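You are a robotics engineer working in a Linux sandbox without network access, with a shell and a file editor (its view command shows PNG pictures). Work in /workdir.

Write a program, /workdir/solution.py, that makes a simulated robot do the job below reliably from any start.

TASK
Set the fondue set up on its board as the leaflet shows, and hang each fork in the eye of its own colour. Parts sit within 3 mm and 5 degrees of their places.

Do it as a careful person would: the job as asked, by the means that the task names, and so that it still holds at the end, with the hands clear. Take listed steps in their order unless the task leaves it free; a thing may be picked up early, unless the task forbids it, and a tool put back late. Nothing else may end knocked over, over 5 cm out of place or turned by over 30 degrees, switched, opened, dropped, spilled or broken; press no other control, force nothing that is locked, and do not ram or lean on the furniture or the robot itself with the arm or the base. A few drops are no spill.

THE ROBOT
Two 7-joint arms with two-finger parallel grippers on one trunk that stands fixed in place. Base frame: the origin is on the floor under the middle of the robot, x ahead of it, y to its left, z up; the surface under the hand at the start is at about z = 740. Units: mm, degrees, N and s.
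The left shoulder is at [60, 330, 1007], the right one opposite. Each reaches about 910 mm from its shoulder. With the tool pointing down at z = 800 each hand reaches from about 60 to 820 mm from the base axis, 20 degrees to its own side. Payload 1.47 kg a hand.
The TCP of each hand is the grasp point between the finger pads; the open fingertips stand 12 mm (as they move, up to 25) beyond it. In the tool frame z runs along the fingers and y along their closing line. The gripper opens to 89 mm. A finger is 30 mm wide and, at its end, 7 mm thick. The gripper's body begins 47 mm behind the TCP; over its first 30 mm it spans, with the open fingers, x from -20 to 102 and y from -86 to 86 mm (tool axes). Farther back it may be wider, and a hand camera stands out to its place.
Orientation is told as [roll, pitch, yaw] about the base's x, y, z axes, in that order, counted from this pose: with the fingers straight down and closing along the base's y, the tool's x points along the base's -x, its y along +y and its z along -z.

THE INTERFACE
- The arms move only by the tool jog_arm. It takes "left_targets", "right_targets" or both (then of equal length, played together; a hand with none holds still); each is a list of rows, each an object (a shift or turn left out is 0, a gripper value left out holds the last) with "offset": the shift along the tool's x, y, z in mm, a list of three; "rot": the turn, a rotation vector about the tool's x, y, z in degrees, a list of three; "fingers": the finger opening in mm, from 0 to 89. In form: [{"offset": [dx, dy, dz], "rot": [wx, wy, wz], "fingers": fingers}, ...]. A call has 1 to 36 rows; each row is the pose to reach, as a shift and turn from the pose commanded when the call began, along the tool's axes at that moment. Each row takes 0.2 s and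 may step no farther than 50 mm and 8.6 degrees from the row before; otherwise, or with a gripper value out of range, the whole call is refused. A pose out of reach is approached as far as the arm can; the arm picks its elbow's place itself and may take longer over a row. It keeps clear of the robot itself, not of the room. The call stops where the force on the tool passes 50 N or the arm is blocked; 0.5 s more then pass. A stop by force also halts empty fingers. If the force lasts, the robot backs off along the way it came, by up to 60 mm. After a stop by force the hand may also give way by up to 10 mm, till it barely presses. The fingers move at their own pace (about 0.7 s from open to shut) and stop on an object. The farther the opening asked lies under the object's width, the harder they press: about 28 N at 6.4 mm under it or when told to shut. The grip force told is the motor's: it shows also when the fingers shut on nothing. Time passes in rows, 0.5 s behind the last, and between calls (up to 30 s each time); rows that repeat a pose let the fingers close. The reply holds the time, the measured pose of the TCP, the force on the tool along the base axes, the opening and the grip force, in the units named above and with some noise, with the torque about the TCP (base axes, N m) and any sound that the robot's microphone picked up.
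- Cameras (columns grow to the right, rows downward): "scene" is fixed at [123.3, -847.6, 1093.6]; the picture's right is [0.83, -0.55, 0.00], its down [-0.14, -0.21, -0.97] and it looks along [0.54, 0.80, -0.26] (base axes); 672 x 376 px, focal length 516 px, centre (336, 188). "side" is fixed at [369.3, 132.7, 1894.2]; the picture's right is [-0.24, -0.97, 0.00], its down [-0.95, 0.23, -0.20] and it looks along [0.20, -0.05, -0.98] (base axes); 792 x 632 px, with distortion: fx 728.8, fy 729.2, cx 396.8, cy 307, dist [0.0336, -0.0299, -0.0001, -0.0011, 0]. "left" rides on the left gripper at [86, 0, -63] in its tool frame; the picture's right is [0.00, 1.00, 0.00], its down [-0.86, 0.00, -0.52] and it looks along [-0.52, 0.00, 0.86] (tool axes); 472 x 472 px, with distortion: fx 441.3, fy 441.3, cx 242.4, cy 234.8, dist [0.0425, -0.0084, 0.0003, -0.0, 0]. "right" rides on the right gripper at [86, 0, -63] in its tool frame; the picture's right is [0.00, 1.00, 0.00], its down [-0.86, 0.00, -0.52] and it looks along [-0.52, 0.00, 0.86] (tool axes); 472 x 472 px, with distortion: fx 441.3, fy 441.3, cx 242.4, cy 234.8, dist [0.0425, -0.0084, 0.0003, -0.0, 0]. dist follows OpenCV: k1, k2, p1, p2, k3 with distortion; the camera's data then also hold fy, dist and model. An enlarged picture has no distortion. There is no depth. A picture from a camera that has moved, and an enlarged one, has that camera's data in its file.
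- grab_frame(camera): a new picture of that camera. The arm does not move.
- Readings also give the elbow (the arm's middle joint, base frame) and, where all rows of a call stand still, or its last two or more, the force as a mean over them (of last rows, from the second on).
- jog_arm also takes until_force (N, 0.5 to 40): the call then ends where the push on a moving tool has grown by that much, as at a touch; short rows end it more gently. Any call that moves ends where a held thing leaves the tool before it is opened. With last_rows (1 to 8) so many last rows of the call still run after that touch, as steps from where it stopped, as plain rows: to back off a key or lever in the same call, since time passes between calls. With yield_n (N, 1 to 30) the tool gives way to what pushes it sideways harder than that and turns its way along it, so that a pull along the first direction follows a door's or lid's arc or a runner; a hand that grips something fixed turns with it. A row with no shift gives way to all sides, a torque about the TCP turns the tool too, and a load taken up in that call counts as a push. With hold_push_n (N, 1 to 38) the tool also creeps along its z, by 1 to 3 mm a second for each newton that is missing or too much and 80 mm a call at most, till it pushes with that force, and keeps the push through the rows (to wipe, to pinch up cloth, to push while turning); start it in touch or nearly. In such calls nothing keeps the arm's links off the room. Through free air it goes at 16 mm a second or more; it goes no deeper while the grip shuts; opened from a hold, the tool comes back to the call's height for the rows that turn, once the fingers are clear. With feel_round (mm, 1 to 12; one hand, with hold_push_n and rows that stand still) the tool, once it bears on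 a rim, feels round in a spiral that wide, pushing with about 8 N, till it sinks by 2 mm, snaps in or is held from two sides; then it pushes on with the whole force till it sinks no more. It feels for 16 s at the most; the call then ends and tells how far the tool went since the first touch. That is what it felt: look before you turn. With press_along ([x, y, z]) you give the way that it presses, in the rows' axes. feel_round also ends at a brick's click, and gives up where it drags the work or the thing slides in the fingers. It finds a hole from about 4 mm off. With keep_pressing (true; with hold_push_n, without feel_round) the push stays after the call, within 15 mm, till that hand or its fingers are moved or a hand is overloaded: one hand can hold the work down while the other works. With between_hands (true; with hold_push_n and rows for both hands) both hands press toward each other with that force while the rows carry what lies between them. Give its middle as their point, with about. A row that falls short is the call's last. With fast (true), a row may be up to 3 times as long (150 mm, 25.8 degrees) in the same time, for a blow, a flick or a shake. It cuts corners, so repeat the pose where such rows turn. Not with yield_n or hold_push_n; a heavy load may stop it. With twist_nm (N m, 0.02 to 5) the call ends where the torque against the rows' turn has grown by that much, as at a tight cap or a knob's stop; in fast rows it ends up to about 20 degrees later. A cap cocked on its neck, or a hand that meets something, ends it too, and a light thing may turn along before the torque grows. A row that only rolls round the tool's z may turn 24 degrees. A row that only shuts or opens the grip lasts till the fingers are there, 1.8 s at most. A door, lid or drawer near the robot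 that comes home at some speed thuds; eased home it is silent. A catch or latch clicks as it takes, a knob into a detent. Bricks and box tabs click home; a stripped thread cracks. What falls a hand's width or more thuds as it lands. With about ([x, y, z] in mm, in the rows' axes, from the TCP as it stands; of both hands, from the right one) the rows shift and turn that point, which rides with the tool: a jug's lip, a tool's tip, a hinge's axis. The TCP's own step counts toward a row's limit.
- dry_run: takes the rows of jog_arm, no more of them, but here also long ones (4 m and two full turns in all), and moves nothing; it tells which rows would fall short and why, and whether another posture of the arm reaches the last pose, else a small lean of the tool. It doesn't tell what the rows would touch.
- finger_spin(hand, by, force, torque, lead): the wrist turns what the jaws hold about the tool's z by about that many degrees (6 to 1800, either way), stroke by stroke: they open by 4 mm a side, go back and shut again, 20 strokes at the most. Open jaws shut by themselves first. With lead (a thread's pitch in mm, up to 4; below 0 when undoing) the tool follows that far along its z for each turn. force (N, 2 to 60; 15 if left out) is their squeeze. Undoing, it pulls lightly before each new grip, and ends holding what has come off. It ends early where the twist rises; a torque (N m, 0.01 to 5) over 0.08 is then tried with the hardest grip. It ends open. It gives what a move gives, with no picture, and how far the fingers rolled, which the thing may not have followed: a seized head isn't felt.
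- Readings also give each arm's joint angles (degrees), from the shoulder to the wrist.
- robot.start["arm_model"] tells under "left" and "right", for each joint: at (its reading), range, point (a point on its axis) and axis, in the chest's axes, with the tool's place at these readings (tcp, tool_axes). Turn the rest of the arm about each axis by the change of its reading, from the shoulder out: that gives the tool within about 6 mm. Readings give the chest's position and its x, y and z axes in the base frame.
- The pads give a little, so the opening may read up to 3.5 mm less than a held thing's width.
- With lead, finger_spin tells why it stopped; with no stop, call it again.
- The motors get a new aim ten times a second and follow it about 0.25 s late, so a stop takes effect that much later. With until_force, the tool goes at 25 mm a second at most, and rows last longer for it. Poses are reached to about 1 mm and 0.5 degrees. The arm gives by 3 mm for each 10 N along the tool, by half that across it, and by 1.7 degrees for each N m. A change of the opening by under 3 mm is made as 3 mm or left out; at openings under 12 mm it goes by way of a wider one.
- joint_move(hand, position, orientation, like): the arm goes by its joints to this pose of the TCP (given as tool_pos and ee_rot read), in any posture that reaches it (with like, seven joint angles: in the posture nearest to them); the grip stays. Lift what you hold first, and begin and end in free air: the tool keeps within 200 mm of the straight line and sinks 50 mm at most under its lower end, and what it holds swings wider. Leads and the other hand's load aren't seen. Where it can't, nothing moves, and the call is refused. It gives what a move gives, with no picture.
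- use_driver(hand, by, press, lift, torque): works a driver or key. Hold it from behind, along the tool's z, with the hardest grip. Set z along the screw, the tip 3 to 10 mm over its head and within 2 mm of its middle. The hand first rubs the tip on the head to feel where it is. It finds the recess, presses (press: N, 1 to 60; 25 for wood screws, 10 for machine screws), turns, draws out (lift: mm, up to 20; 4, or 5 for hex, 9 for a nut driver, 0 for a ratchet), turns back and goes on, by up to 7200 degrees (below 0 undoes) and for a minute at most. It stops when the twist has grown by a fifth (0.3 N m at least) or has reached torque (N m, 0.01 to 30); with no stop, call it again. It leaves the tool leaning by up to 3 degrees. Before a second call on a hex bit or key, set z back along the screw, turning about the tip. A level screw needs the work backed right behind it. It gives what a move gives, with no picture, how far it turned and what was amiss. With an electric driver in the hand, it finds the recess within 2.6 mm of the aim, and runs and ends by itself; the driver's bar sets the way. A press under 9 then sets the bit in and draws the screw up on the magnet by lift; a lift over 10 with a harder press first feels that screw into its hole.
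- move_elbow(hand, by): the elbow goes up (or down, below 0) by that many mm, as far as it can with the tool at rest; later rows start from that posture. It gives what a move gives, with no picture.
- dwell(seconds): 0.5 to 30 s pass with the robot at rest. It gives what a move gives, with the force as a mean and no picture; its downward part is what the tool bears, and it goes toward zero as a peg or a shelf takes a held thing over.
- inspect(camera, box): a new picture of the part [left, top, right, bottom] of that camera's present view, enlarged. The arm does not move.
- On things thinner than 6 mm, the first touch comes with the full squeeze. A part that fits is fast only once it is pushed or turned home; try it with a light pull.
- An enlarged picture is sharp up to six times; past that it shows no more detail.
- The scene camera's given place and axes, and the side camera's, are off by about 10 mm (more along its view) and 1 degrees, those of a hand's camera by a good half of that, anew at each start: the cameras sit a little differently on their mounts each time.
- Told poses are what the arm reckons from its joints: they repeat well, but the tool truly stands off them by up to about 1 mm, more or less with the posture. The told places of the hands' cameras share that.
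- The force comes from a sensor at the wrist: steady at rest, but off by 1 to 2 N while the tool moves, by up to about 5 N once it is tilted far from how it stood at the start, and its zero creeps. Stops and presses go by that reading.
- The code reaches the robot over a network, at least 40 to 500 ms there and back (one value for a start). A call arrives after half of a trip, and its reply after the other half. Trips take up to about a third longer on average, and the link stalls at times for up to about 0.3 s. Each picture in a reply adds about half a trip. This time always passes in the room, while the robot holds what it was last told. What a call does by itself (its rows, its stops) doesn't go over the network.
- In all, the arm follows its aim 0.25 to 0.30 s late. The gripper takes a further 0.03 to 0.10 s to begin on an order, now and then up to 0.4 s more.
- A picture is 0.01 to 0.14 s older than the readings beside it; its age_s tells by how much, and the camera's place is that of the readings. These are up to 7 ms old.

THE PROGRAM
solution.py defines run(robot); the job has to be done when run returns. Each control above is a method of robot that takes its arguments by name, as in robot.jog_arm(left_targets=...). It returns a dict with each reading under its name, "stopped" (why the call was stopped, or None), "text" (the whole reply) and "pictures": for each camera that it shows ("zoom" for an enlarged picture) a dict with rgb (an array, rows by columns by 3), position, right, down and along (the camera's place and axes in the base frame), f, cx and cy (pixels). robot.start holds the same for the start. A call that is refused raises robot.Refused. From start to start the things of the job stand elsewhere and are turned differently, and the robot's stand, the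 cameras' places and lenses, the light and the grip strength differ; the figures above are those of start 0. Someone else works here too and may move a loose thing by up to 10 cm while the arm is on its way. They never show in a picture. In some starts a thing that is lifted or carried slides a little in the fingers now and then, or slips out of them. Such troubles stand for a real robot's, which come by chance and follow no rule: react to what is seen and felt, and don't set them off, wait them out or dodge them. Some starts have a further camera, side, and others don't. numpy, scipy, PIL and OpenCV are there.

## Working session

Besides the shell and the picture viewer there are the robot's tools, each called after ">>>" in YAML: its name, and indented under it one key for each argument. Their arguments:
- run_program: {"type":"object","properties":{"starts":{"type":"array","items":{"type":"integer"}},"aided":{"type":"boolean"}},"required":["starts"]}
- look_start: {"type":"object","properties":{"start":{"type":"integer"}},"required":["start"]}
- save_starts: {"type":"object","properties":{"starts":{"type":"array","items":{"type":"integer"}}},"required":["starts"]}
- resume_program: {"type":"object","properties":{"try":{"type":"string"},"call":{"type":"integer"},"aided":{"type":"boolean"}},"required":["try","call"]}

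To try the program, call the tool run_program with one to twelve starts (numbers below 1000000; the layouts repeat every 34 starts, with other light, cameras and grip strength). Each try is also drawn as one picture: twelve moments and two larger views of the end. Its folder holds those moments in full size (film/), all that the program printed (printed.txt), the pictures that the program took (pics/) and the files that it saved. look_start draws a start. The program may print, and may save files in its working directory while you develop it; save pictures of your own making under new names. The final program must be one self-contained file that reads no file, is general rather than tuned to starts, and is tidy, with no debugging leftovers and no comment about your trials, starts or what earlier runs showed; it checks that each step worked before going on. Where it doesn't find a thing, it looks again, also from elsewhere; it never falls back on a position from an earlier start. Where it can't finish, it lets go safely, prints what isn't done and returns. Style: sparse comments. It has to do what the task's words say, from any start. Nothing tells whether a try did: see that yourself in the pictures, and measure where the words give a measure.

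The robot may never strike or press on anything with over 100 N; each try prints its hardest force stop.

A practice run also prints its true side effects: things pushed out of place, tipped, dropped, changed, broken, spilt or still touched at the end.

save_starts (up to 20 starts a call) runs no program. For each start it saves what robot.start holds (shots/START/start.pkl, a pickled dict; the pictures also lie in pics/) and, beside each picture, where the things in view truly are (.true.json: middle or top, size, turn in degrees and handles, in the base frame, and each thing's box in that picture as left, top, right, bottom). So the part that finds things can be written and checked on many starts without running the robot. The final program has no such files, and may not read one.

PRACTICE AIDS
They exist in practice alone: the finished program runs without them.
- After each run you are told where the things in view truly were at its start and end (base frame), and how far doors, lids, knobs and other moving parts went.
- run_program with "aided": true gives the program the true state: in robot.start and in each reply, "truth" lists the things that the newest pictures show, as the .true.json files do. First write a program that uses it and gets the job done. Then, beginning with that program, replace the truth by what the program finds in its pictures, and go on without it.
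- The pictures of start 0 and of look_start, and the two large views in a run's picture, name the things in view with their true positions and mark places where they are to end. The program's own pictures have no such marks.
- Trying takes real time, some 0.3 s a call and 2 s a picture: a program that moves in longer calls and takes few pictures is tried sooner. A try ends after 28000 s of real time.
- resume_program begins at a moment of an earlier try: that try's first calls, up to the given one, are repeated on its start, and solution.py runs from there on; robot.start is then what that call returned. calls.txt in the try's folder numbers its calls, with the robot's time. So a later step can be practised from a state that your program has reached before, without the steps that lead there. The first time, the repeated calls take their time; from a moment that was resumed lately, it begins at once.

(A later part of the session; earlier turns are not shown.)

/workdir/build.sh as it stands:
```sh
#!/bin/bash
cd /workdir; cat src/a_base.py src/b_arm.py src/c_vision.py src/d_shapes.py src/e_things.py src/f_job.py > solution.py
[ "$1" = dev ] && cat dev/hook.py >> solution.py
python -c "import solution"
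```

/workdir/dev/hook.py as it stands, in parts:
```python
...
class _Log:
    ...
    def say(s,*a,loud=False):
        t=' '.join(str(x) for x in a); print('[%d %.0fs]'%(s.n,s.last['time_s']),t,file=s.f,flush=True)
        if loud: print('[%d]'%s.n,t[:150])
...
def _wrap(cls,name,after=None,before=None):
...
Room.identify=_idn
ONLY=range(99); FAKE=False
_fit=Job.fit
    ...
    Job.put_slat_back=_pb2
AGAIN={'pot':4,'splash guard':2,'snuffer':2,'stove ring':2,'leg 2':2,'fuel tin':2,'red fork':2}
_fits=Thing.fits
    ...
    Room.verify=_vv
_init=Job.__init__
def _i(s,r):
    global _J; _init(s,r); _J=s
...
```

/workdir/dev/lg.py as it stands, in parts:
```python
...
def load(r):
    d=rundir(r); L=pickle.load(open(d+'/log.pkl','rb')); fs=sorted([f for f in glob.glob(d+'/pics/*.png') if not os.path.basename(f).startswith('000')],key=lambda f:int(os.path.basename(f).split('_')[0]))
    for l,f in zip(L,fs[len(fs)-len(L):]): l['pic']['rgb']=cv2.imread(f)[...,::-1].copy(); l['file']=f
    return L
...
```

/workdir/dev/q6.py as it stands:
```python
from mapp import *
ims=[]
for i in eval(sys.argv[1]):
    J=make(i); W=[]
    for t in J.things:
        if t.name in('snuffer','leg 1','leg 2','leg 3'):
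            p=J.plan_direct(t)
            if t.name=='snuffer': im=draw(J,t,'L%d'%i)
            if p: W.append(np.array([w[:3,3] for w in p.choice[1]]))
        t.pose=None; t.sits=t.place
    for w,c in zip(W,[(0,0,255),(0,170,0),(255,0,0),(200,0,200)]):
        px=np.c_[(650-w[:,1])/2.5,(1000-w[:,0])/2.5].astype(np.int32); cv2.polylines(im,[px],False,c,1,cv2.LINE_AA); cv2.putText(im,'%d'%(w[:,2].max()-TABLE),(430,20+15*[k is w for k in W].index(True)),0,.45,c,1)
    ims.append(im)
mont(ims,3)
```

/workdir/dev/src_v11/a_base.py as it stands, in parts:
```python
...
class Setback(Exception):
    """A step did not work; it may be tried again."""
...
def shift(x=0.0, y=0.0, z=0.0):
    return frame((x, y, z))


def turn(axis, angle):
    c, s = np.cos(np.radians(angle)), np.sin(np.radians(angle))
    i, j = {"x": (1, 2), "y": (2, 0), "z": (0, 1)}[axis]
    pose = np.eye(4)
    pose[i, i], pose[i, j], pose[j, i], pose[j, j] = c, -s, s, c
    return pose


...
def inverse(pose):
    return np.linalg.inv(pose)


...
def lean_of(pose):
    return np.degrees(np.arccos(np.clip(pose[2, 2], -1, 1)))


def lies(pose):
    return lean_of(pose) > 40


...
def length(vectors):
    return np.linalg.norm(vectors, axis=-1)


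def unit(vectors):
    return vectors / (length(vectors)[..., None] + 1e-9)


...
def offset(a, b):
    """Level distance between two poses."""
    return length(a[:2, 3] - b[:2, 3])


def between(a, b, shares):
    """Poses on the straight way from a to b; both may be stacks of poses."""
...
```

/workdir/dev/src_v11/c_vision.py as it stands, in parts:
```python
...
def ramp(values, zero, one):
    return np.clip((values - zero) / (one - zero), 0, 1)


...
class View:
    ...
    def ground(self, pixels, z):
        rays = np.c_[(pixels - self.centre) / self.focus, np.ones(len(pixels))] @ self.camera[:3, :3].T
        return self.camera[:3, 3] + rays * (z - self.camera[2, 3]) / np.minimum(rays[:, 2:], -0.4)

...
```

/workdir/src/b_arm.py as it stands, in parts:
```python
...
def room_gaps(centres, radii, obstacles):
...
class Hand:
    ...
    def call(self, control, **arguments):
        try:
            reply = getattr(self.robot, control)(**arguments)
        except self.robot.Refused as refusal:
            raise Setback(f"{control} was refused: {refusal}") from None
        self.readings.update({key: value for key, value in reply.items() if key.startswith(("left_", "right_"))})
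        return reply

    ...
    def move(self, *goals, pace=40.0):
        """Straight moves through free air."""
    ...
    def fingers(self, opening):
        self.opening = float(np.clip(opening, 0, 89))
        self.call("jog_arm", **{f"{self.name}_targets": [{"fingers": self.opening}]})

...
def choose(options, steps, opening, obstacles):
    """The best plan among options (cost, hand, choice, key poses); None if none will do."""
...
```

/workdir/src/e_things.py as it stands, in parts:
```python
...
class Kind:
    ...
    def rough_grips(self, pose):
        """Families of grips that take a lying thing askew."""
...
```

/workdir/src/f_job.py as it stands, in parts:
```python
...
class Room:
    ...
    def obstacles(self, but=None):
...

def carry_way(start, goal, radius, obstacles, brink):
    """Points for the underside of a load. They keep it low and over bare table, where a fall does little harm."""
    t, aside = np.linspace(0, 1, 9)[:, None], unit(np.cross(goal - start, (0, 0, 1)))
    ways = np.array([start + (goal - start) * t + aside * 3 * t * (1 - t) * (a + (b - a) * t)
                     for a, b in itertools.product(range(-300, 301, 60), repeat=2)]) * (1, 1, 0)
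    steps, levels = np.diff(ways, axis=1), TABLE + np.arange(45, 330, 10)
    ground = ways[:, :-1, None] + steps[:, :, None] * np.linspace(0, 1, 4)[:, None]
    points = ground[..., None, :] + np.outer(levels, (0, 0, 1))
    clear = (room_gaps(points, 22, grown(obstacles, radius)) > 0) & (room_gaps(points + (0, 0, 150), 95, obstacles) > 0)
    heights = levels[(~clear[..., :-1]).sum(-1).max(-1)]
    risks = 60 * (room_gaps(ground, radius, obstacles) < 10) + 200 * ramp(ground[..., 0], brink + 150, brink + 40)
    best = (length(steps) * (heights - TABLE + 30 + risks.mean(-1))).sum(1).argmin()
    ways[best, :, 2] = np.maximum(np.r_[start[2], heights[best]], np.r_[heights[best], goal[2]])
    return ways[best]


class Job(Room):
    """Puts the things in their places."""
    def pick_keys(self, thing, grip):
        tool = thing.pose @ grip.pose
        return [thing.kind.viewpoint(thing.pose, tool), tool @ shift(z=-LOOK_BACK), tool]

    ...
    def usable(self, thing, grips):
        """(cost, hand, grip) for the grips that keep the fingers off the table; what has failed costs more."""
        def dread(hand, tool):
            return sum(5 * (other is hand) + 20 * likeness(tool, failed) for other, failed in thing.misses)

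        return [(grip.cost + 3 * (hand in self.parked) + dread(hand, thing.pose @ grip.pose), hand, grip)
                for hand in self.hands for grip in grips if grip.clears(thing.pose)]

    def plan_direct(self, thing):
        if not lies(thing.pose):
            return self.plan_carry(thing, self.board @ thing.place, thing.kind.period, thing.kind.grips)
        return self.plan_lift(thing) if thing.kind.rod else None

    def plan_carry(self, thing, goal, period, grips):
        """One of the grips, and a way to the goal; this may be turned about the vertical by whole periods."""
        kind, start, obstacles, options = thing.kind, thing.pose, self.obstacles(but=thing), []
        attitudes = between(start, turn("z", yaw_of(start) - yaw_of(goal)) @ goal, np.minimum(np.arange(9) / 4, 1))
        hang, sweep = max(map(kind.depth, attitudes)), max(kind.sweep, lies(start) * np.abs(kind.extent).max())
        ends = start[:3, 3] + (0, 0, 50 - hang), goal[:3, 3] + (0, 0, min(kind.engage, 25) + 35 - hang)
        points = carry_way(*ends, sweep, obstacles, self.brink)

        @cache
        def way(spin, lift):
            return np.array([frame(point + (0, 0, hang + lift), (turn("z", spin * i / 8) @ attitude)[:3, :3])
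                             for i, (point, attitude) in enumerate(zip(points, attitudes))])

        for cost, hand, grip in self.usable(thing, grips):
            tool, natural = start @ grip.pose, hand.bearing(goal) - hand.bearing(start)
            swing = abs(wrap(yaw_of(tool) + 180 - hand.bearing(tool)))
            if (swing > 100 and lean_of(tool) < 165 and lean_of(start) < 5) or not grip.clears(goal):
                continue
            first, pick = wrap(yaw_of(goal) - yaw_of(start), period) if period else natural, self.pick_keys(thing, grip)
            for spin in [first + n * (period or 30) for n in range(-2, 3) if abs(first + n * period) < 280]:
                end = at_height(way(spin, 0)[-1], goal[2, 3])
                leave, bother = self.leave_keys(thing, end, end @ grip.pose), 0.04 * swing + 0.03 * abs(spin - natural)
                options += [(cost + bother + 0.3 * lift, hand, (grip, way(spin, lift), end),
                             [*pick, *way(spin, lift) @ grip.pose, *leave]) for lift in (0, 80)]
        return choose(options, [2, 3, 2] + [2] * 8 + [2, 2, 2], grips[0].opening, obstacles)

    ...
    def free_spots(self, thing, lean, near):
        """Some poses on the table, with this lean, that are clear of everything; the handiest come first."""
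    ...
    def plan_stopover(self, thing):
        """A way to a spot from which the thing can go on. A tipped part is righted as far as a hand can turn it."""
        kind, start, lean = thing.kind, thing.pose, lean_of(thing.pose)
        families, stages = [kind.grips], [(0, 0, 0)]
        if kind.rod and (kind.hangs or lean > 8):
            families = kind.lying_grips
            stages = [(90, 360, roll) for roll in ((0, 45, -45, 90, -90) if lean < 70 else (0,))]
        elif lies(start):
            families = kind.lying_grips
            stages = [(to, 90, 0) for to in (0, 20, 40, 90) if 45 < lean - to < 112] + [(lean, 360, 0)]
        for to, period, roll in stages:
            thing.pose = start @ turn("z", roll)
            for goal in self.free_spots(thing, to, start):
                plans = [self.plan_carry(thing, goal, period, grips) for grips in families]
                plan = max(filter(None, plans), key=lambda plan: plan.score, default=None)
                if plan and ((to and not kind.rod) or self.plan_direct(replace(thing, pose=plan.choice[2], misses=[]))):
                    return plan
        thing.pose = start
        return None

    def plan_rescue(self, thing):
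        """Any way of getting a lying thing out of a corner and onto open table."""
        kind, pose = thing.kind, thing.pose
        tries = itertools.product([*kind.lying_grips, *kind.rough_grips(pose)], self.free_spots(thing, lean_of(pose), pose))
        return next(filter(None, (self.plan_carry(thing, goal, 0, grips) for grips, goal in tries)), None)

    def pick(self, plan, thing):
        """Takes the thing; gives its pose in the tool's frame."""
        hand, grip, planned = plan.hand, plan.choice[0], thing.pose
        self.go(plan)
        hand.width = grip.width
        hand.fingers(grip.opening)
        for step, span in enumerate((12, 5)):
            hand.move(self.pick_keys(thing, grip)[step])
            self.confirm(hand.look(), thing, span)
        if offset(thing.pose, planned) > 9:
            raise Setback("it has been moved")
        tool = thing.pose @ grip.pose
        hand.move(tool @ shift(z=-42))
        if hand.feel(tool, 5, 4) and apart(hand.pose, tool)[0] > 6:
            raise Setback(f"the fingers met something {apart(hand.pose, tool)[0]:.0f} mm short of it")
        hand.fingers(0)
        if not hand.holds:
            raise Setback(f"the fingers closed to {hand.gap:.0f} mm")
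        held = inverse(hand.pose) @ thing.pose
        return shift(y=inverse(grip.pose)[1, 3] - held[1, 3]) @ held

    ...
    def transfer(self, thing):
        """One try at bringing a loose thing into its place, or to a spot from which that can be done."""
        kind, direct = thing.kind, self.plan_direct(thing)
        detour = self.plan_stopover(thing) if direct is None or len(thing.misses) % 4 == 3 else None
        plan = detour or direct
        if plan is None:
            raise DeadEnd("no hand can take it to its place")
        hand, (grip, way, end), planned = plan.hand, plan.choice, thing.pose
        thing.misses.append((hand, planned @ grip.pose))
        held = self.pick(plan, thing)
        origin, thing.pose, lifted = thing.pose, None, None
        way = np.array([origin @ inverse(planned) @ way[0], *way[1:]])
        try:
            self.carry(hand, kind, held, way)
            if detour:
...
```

View /workdir/dev/m_ends.png

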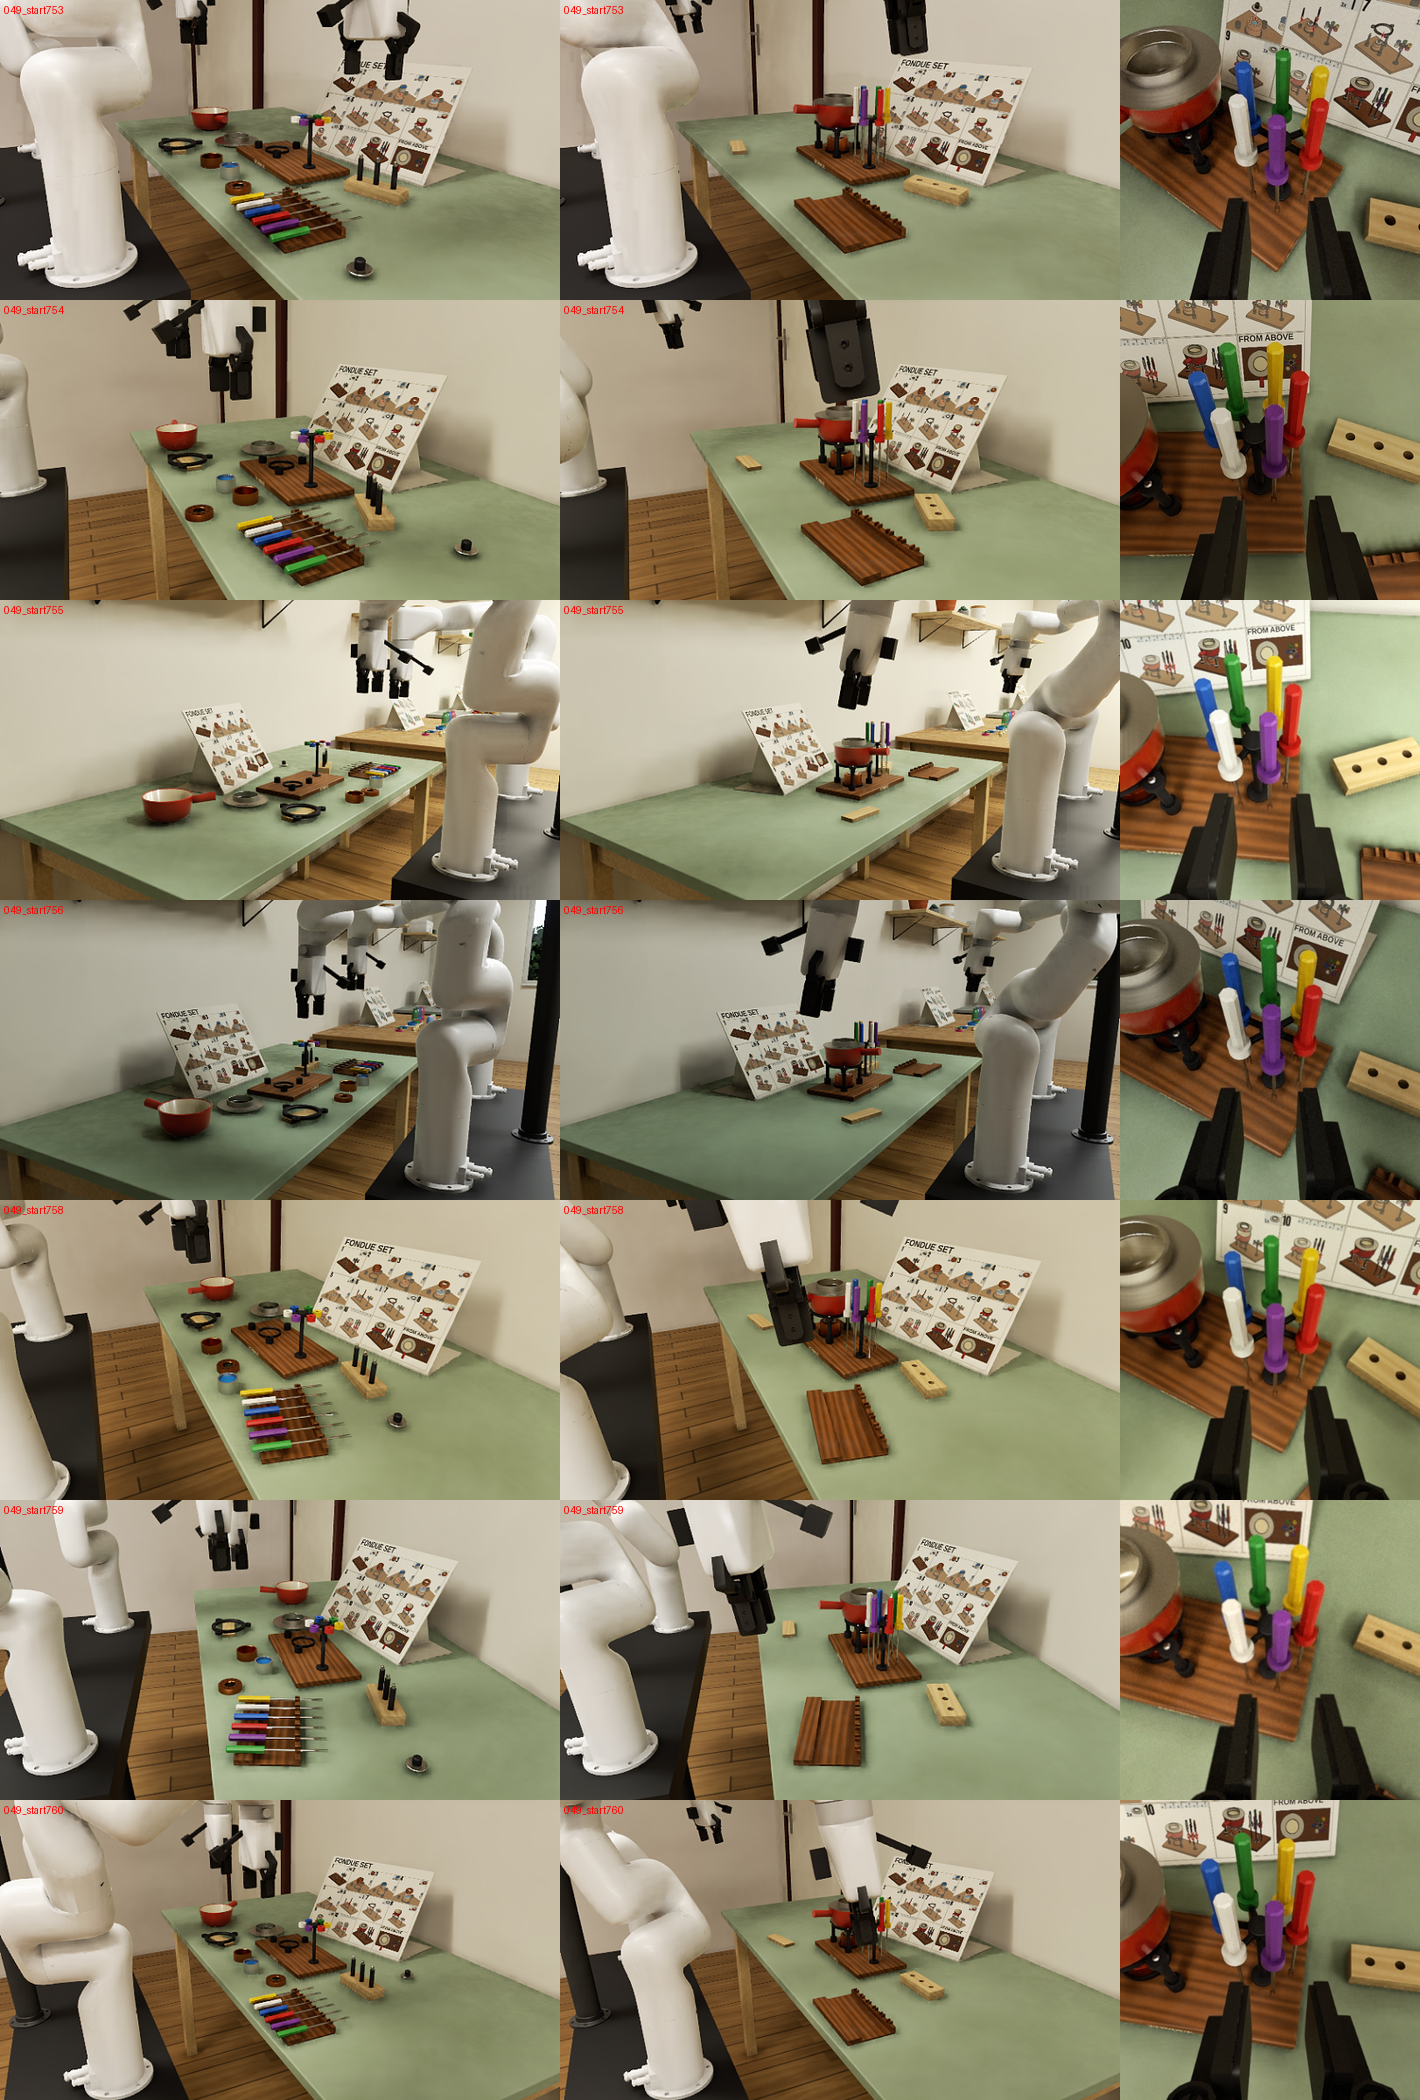

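View /workdir/dev/m_mis.png

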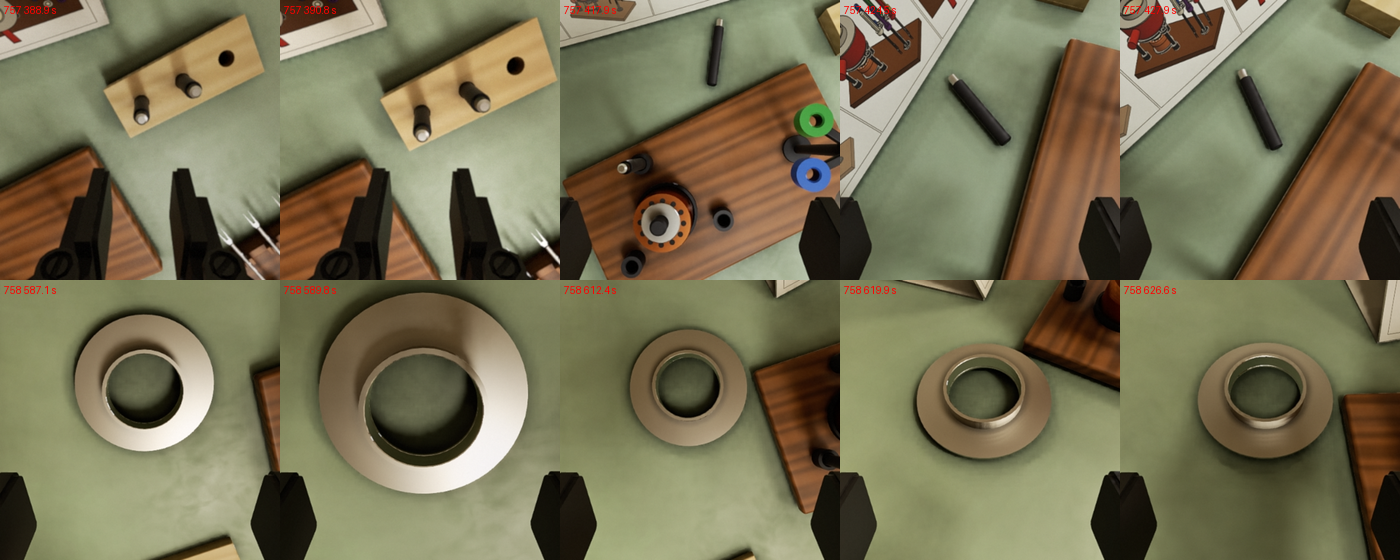

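```bash
cd /workdir && grep -n "def ramp" -A4 src/*.py && python - <<'E'
def sub(p,old,new):
    s=open(p).read(); assert s.count(old)==1,(s.count(old),old); open(p,'w').write(s.replace(old,new))
f='src/f_job.py'
sub(f,'''def carry_way(start, goal, radius, obstacles, brink):
    """Points for the underside of a load. They keep it low and over bare table, where a fall does little harm."""''',
'''def carry_way(start, goal, radius, obstacles, hazard):
    """Points for the underside of a load. They keep it low and over bare table, where a fall does little harm."""''')
sub(f,'''    risks = 60 * (room_gaps(ground, radius, obstacles) < 10) + 200 * ramp(ground[..., 0], brink + 150, brink + 40)
''','''    risks = 60 * (room_gaps(ground, radius, obstacles) < 10) + hazard(ground)
''')
sub(f,"points = carry_way(*ends, sweep, obstacles, self.brink)","points = carry_way(*ends, sweep, obstacles, self.hazard)")
sub(f,'''    def plan_direct(self, thing):
''','''    def liftable(self, thing, grips):
        options = [(cost, hand, None, [*self.pick_keys(thing, grip), shift(z=50) @ thing.pose @ grip.pose])
                   for cost, hand, grip in self.usable(thing, grips)]
        return choose(options, [2, 3, 2], grips[0].opening, self.obstacles(but=thing)) is not None

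    def hazard(self, ground):
        """How hard it would be to get back a thing that fell at these points."""
        far = np.min([length(ground[..., :2] - hand.shoulder[:2]) for hand in self.hands], 0)
        return 200 * ramp(ground[..., 0], self.brink + 150, self.brink + 40) + 300 * ramp(far, 620, 780)

    def plan_direct(self, thing):
''')
sub(f,'''            thing.pose = start @ turn("z", roll)
            for goal in self.free_spots(thing, to, start):
                plans = [self.plan_carry(thing, goal, period, grips) for grips in families]
''','''            thing.pose = start @ turn("z", roll)
            handy = [grips for grips in families if self.liftable(thing, grips)]
            for goal in self.free_spots(thing, to, start):
                plans = [self.plan_carry(thing, goal, period, grips) for grips in handy]
''')
sub(f,'''        kind, pose = thing.kind, thing.pose
        tries = itertools.product([*kind.lying_grips, *kind.rough_grips(pose)], self.free_spots(thing, lean_of(pose), pose))
        return next(filter(None, (self.plan_carry(thing, goal, 0, grips) for grips, goal in tries)), None)
''','''        kind, pose = thing.kind, thing.pose
        handy = (grips for grips in [*kind.lying_grips, *kind.rough_grips(pose)] if self.liftable(thing, grips))
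        goals = self.free_spots(thing, lean_of(pose), pose)
        return next(filter(None, (self.plan_carry(thing, goal, 0, grips) for grips in handy for goal in goals)), None)
''')
E
./build.sh dev && cd dev && head -20 vt.py && timeout 500 python q6.py "[0,6,9,14,20,29]"
```

```text
src/c_vision.py:8:def ramp(values, zero, one):
src/c_vision.py-9-    return np.clip((values - zero) / (one - zero), 0, 1)
src/c_vision.py-10-
src/c_vision.py-11-
src/c_vision.py-12-def sample(image, pixels, mode=cv2.INTER_LINEAR):
import sys,time; sys.path[:0]=['/workdir/dev']
from lg import *
exec(''.join(open('/workdir/src/'+f).read() for f in ('a_base.py','b_arm.py','c_vision.py','d_shapes.py','e_things.py','f_job.py')))
np.set_printoptions(precision=2,suppress=True,linewidth=190)
class FH:
    def __init__(s,n): s.name=n; s.mount=np.eye(4); s.balance=np.ones(3,np.float32)
def views(run,want=None):
    L=load(run); H={n:FH(n) for n in('left','right')}; V=[]
    for l in L:
        if want and not any(w in l['tag'] for w in want): continue
        h=H[l['hand']]; r=l['read']; h.gap=r[h.name+'_finger_gap']; h.pose=frame(r[h.name+'_tool_pos'])
        v=View(l['pic'],h); v.tag=l['tag']; v.l=l; V.append(v)
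    return V,H
FORK={c:fork_shape(c) for c in EYES}
SH={'fondue board':BOARD,'burner bowl':BOWL,'fuel tin':TIN,'burner cover':COVER,'burner snuffer':SNUFFER,'stove leg':LEG,'stove ring':RING,'fondue pot':POT,'splash guard':GUARD,**{c+' fondue fork':FORK[c] for c in EYES}}
NM=dict(bowl='burner bowl',tin='fuel tin',cover='burner cover',snuffer='burner snuffer',leg='stove leg',ring='stove ring',pot='fondue pot',guard='splash guard',**{c:c+' fondue fork' for c in EYES})
LIE=turn('y',-90); OLDFORK=shift(-57.5)@LIE
def tpose(t):
    c=np.array(t['centre']); z=t['foot_top_z'][0]; n=t['name']
    if n=='stove ring': return standing(c[0],c[1],c[2]-4,t['yaw'])@shift(0,-9.7)
```

View /workdir/dev/m.png

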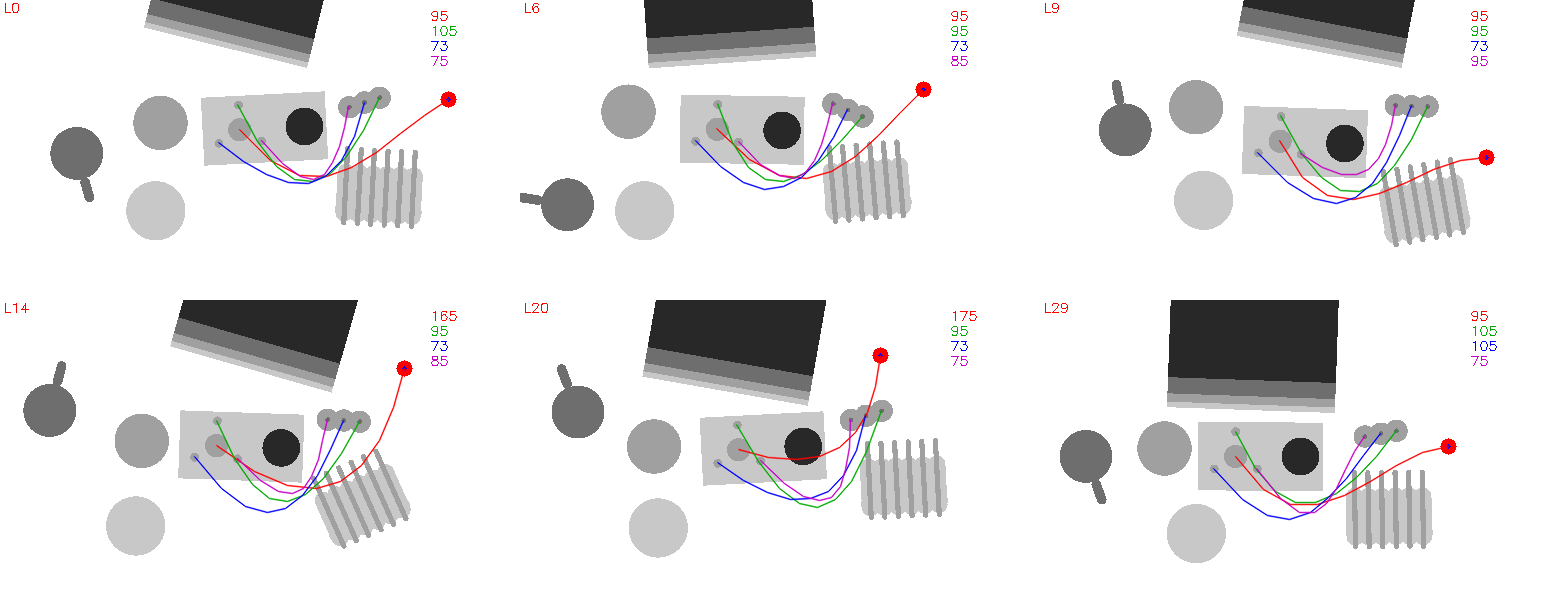

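```bash
cd /workdir && python - <<'E'
def sub(p,old,new):
    s=open(p).read(); assert s.count(old)==1,(s.count(old),old); open(p,'w').write(s.replace(old,new))
f='src/f_job.py'
sub(f,'''        plan = detour or direct
        if plan is None:
''','''        if not (direct or detour) and lies(thing.pose):
            detour = self.plan_rescue(thing)
        plan = detour or direct
        if plan is None:
''')
sub(f,'''        hand.fingers(0)
        if not hand.holds:
            raise Setback(f"the fingers closed''','''        hand.fingers(0)
        if grip.rough:
            hand.width = hand.gap
        if not hand.holds:
            raise Setback(f"the fingers closed''')
sub(f,"risks = 60 * (room_gaps(ground, radius, obstacles) < 10)","risks = 150 * ramp(room_gaps(ground, radius, obstacles), 25, 0)")
E
awk 'length>120' src/*.py; cd dev;  timeout 500 python q6.py "[0,6,9,14,20,29,3,11,17]"
```

```text
(no output)
```

View /workdir/dev/m.png

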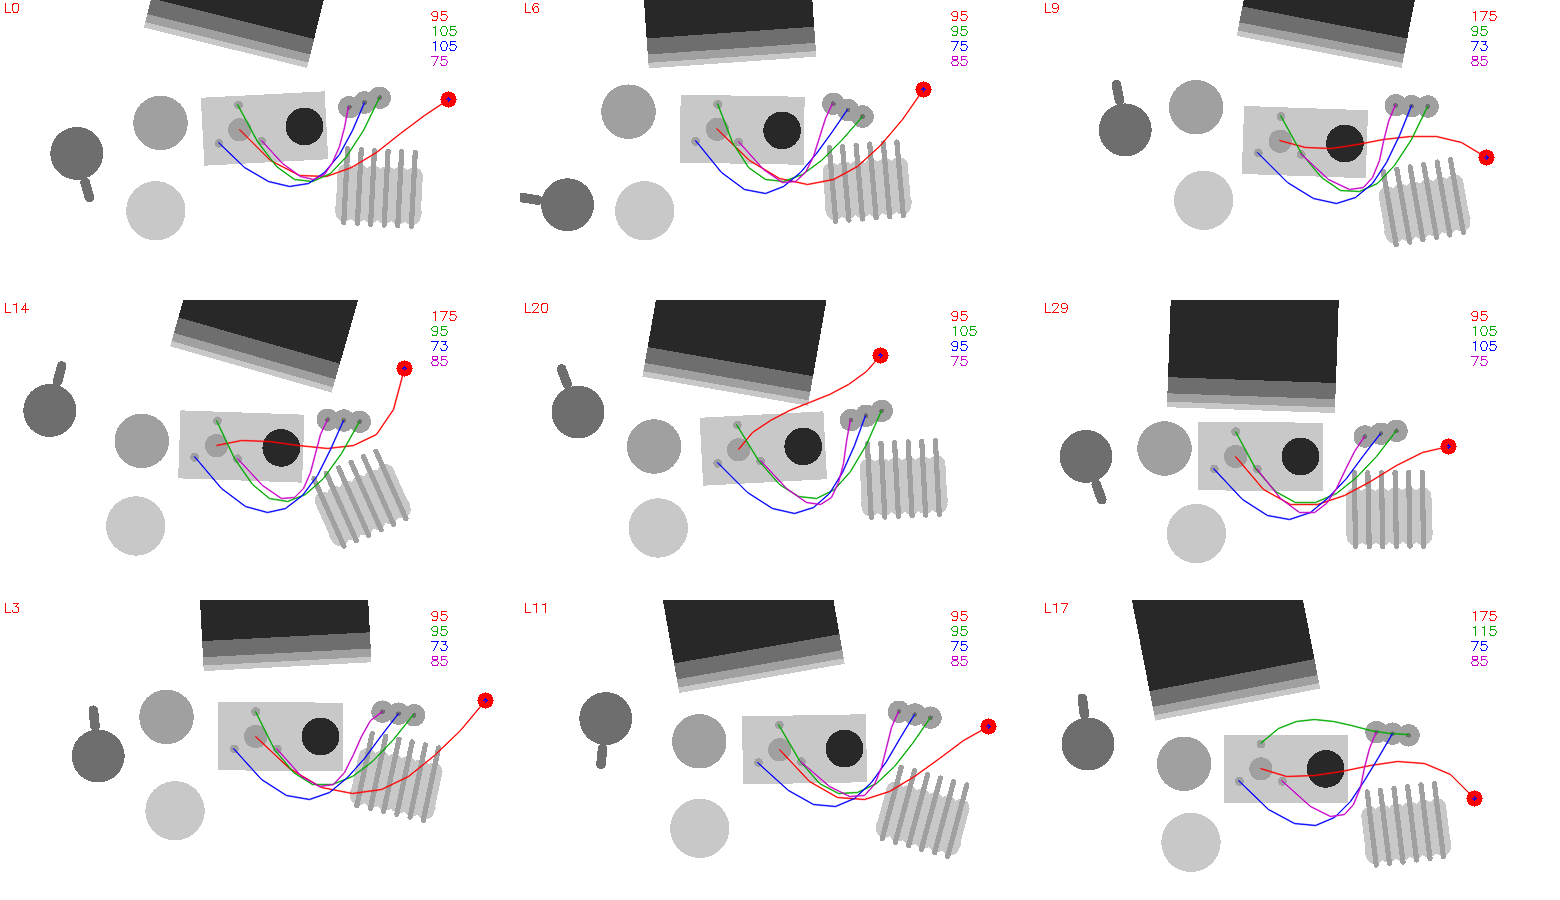

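```bash
cd /workdir && python - <<'E'
def sub(p,old,new):
    s=open(p).read(); assert s.count(old)==1,(s.count(old),old); open(p,'w').write(s.replace(old,new))
f='src/f_job.py'
sub(f,"risks = 150 * ramp(room_gaps(ground, radius, obstacles), 25, 0)","risks = 60 * (room_gaps(ground, radius, obstacles) < 10)")
h='dev/hook.py'
sub(h,"AGAIN={'pot':4,'splash guard':2,'snuffer':2,'stove ring':2,'leg 2':2,'fuel tin':2,'red fork':2}","AGAIN={}")
sub(h,"ONLY=range(99); FAKE=False","ONLY=range(7); FAKE=False")
sub(h,"_init=Job.__init__\n",'''DROP={'snuffer':1,'leg 1':1,'leg 2':1,'leg 3':1}
_carry=Job.carry; _CUR=[None]; _RNG=[None]
def _cy(s,hand,kind,held,way):
    t=_CUR[0]
    if DROP.get(t.name,0)>0 and len(way)==9 and offset(way[-1],s.board@t.place)<5:
        if _RNG[0] is None: _RNG[0]=np.random.default_rng(int(abs(_R.start['left_tool_pos'][0]*10+s.board[0,3]*1000)))
        DROP[t.name]-=1; d=np.r_[0,np.cumsum(length(np.diff(way[:,:3,3],axis=0)))]
        u=np.interp(_RNG[0].uniform(0.1,0.93)*d[-1],d,np.arange(9)); k=int(u); P=between(way[k],way[k+1],[u-k])[0]
        hand.move(*way[:k+1]@inverse(held),P@inverse(held),pace=25)
        v=inverse(hand.aim)[:3,:3]@unit(way[k+1][:3,3]-way[k][:3,3])
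        hand.call('jog_arm',**{hand.name+'_targets':[{'offset':(v*a).tolist(),'fingers':min(89,hand.gap+12)} for a in(14,28,28,28)]}); hand.aim=hand.pose
        hand.fingers(0); _R.say('DROP',t.name,P[:3,3].round(),'rel',(inverse(s.board)@P)[:2,3].round(),loud=True)
        raise Setback('forced drop')
    return _carry(s,hand,kind,held,way)
Job.carry=_cy
_fit2=Job.fit
def _ft(s,t):
    _CUR[0]=t; r=_fit2(s,t)
    if r: _R.say('FAILED',t.name,r,loud=True)
    return None
Job.fit=_ft
_wrap(Job,'plan_rescue',lambda s,r,t:_R.say('  RESCUE',r and (r.choice[0].rough,r.choice[0].opening,r.hand.name),loud=True))
_init=Job.__init__
''')
E
./build.sh dev
```

```text
(no output)
```

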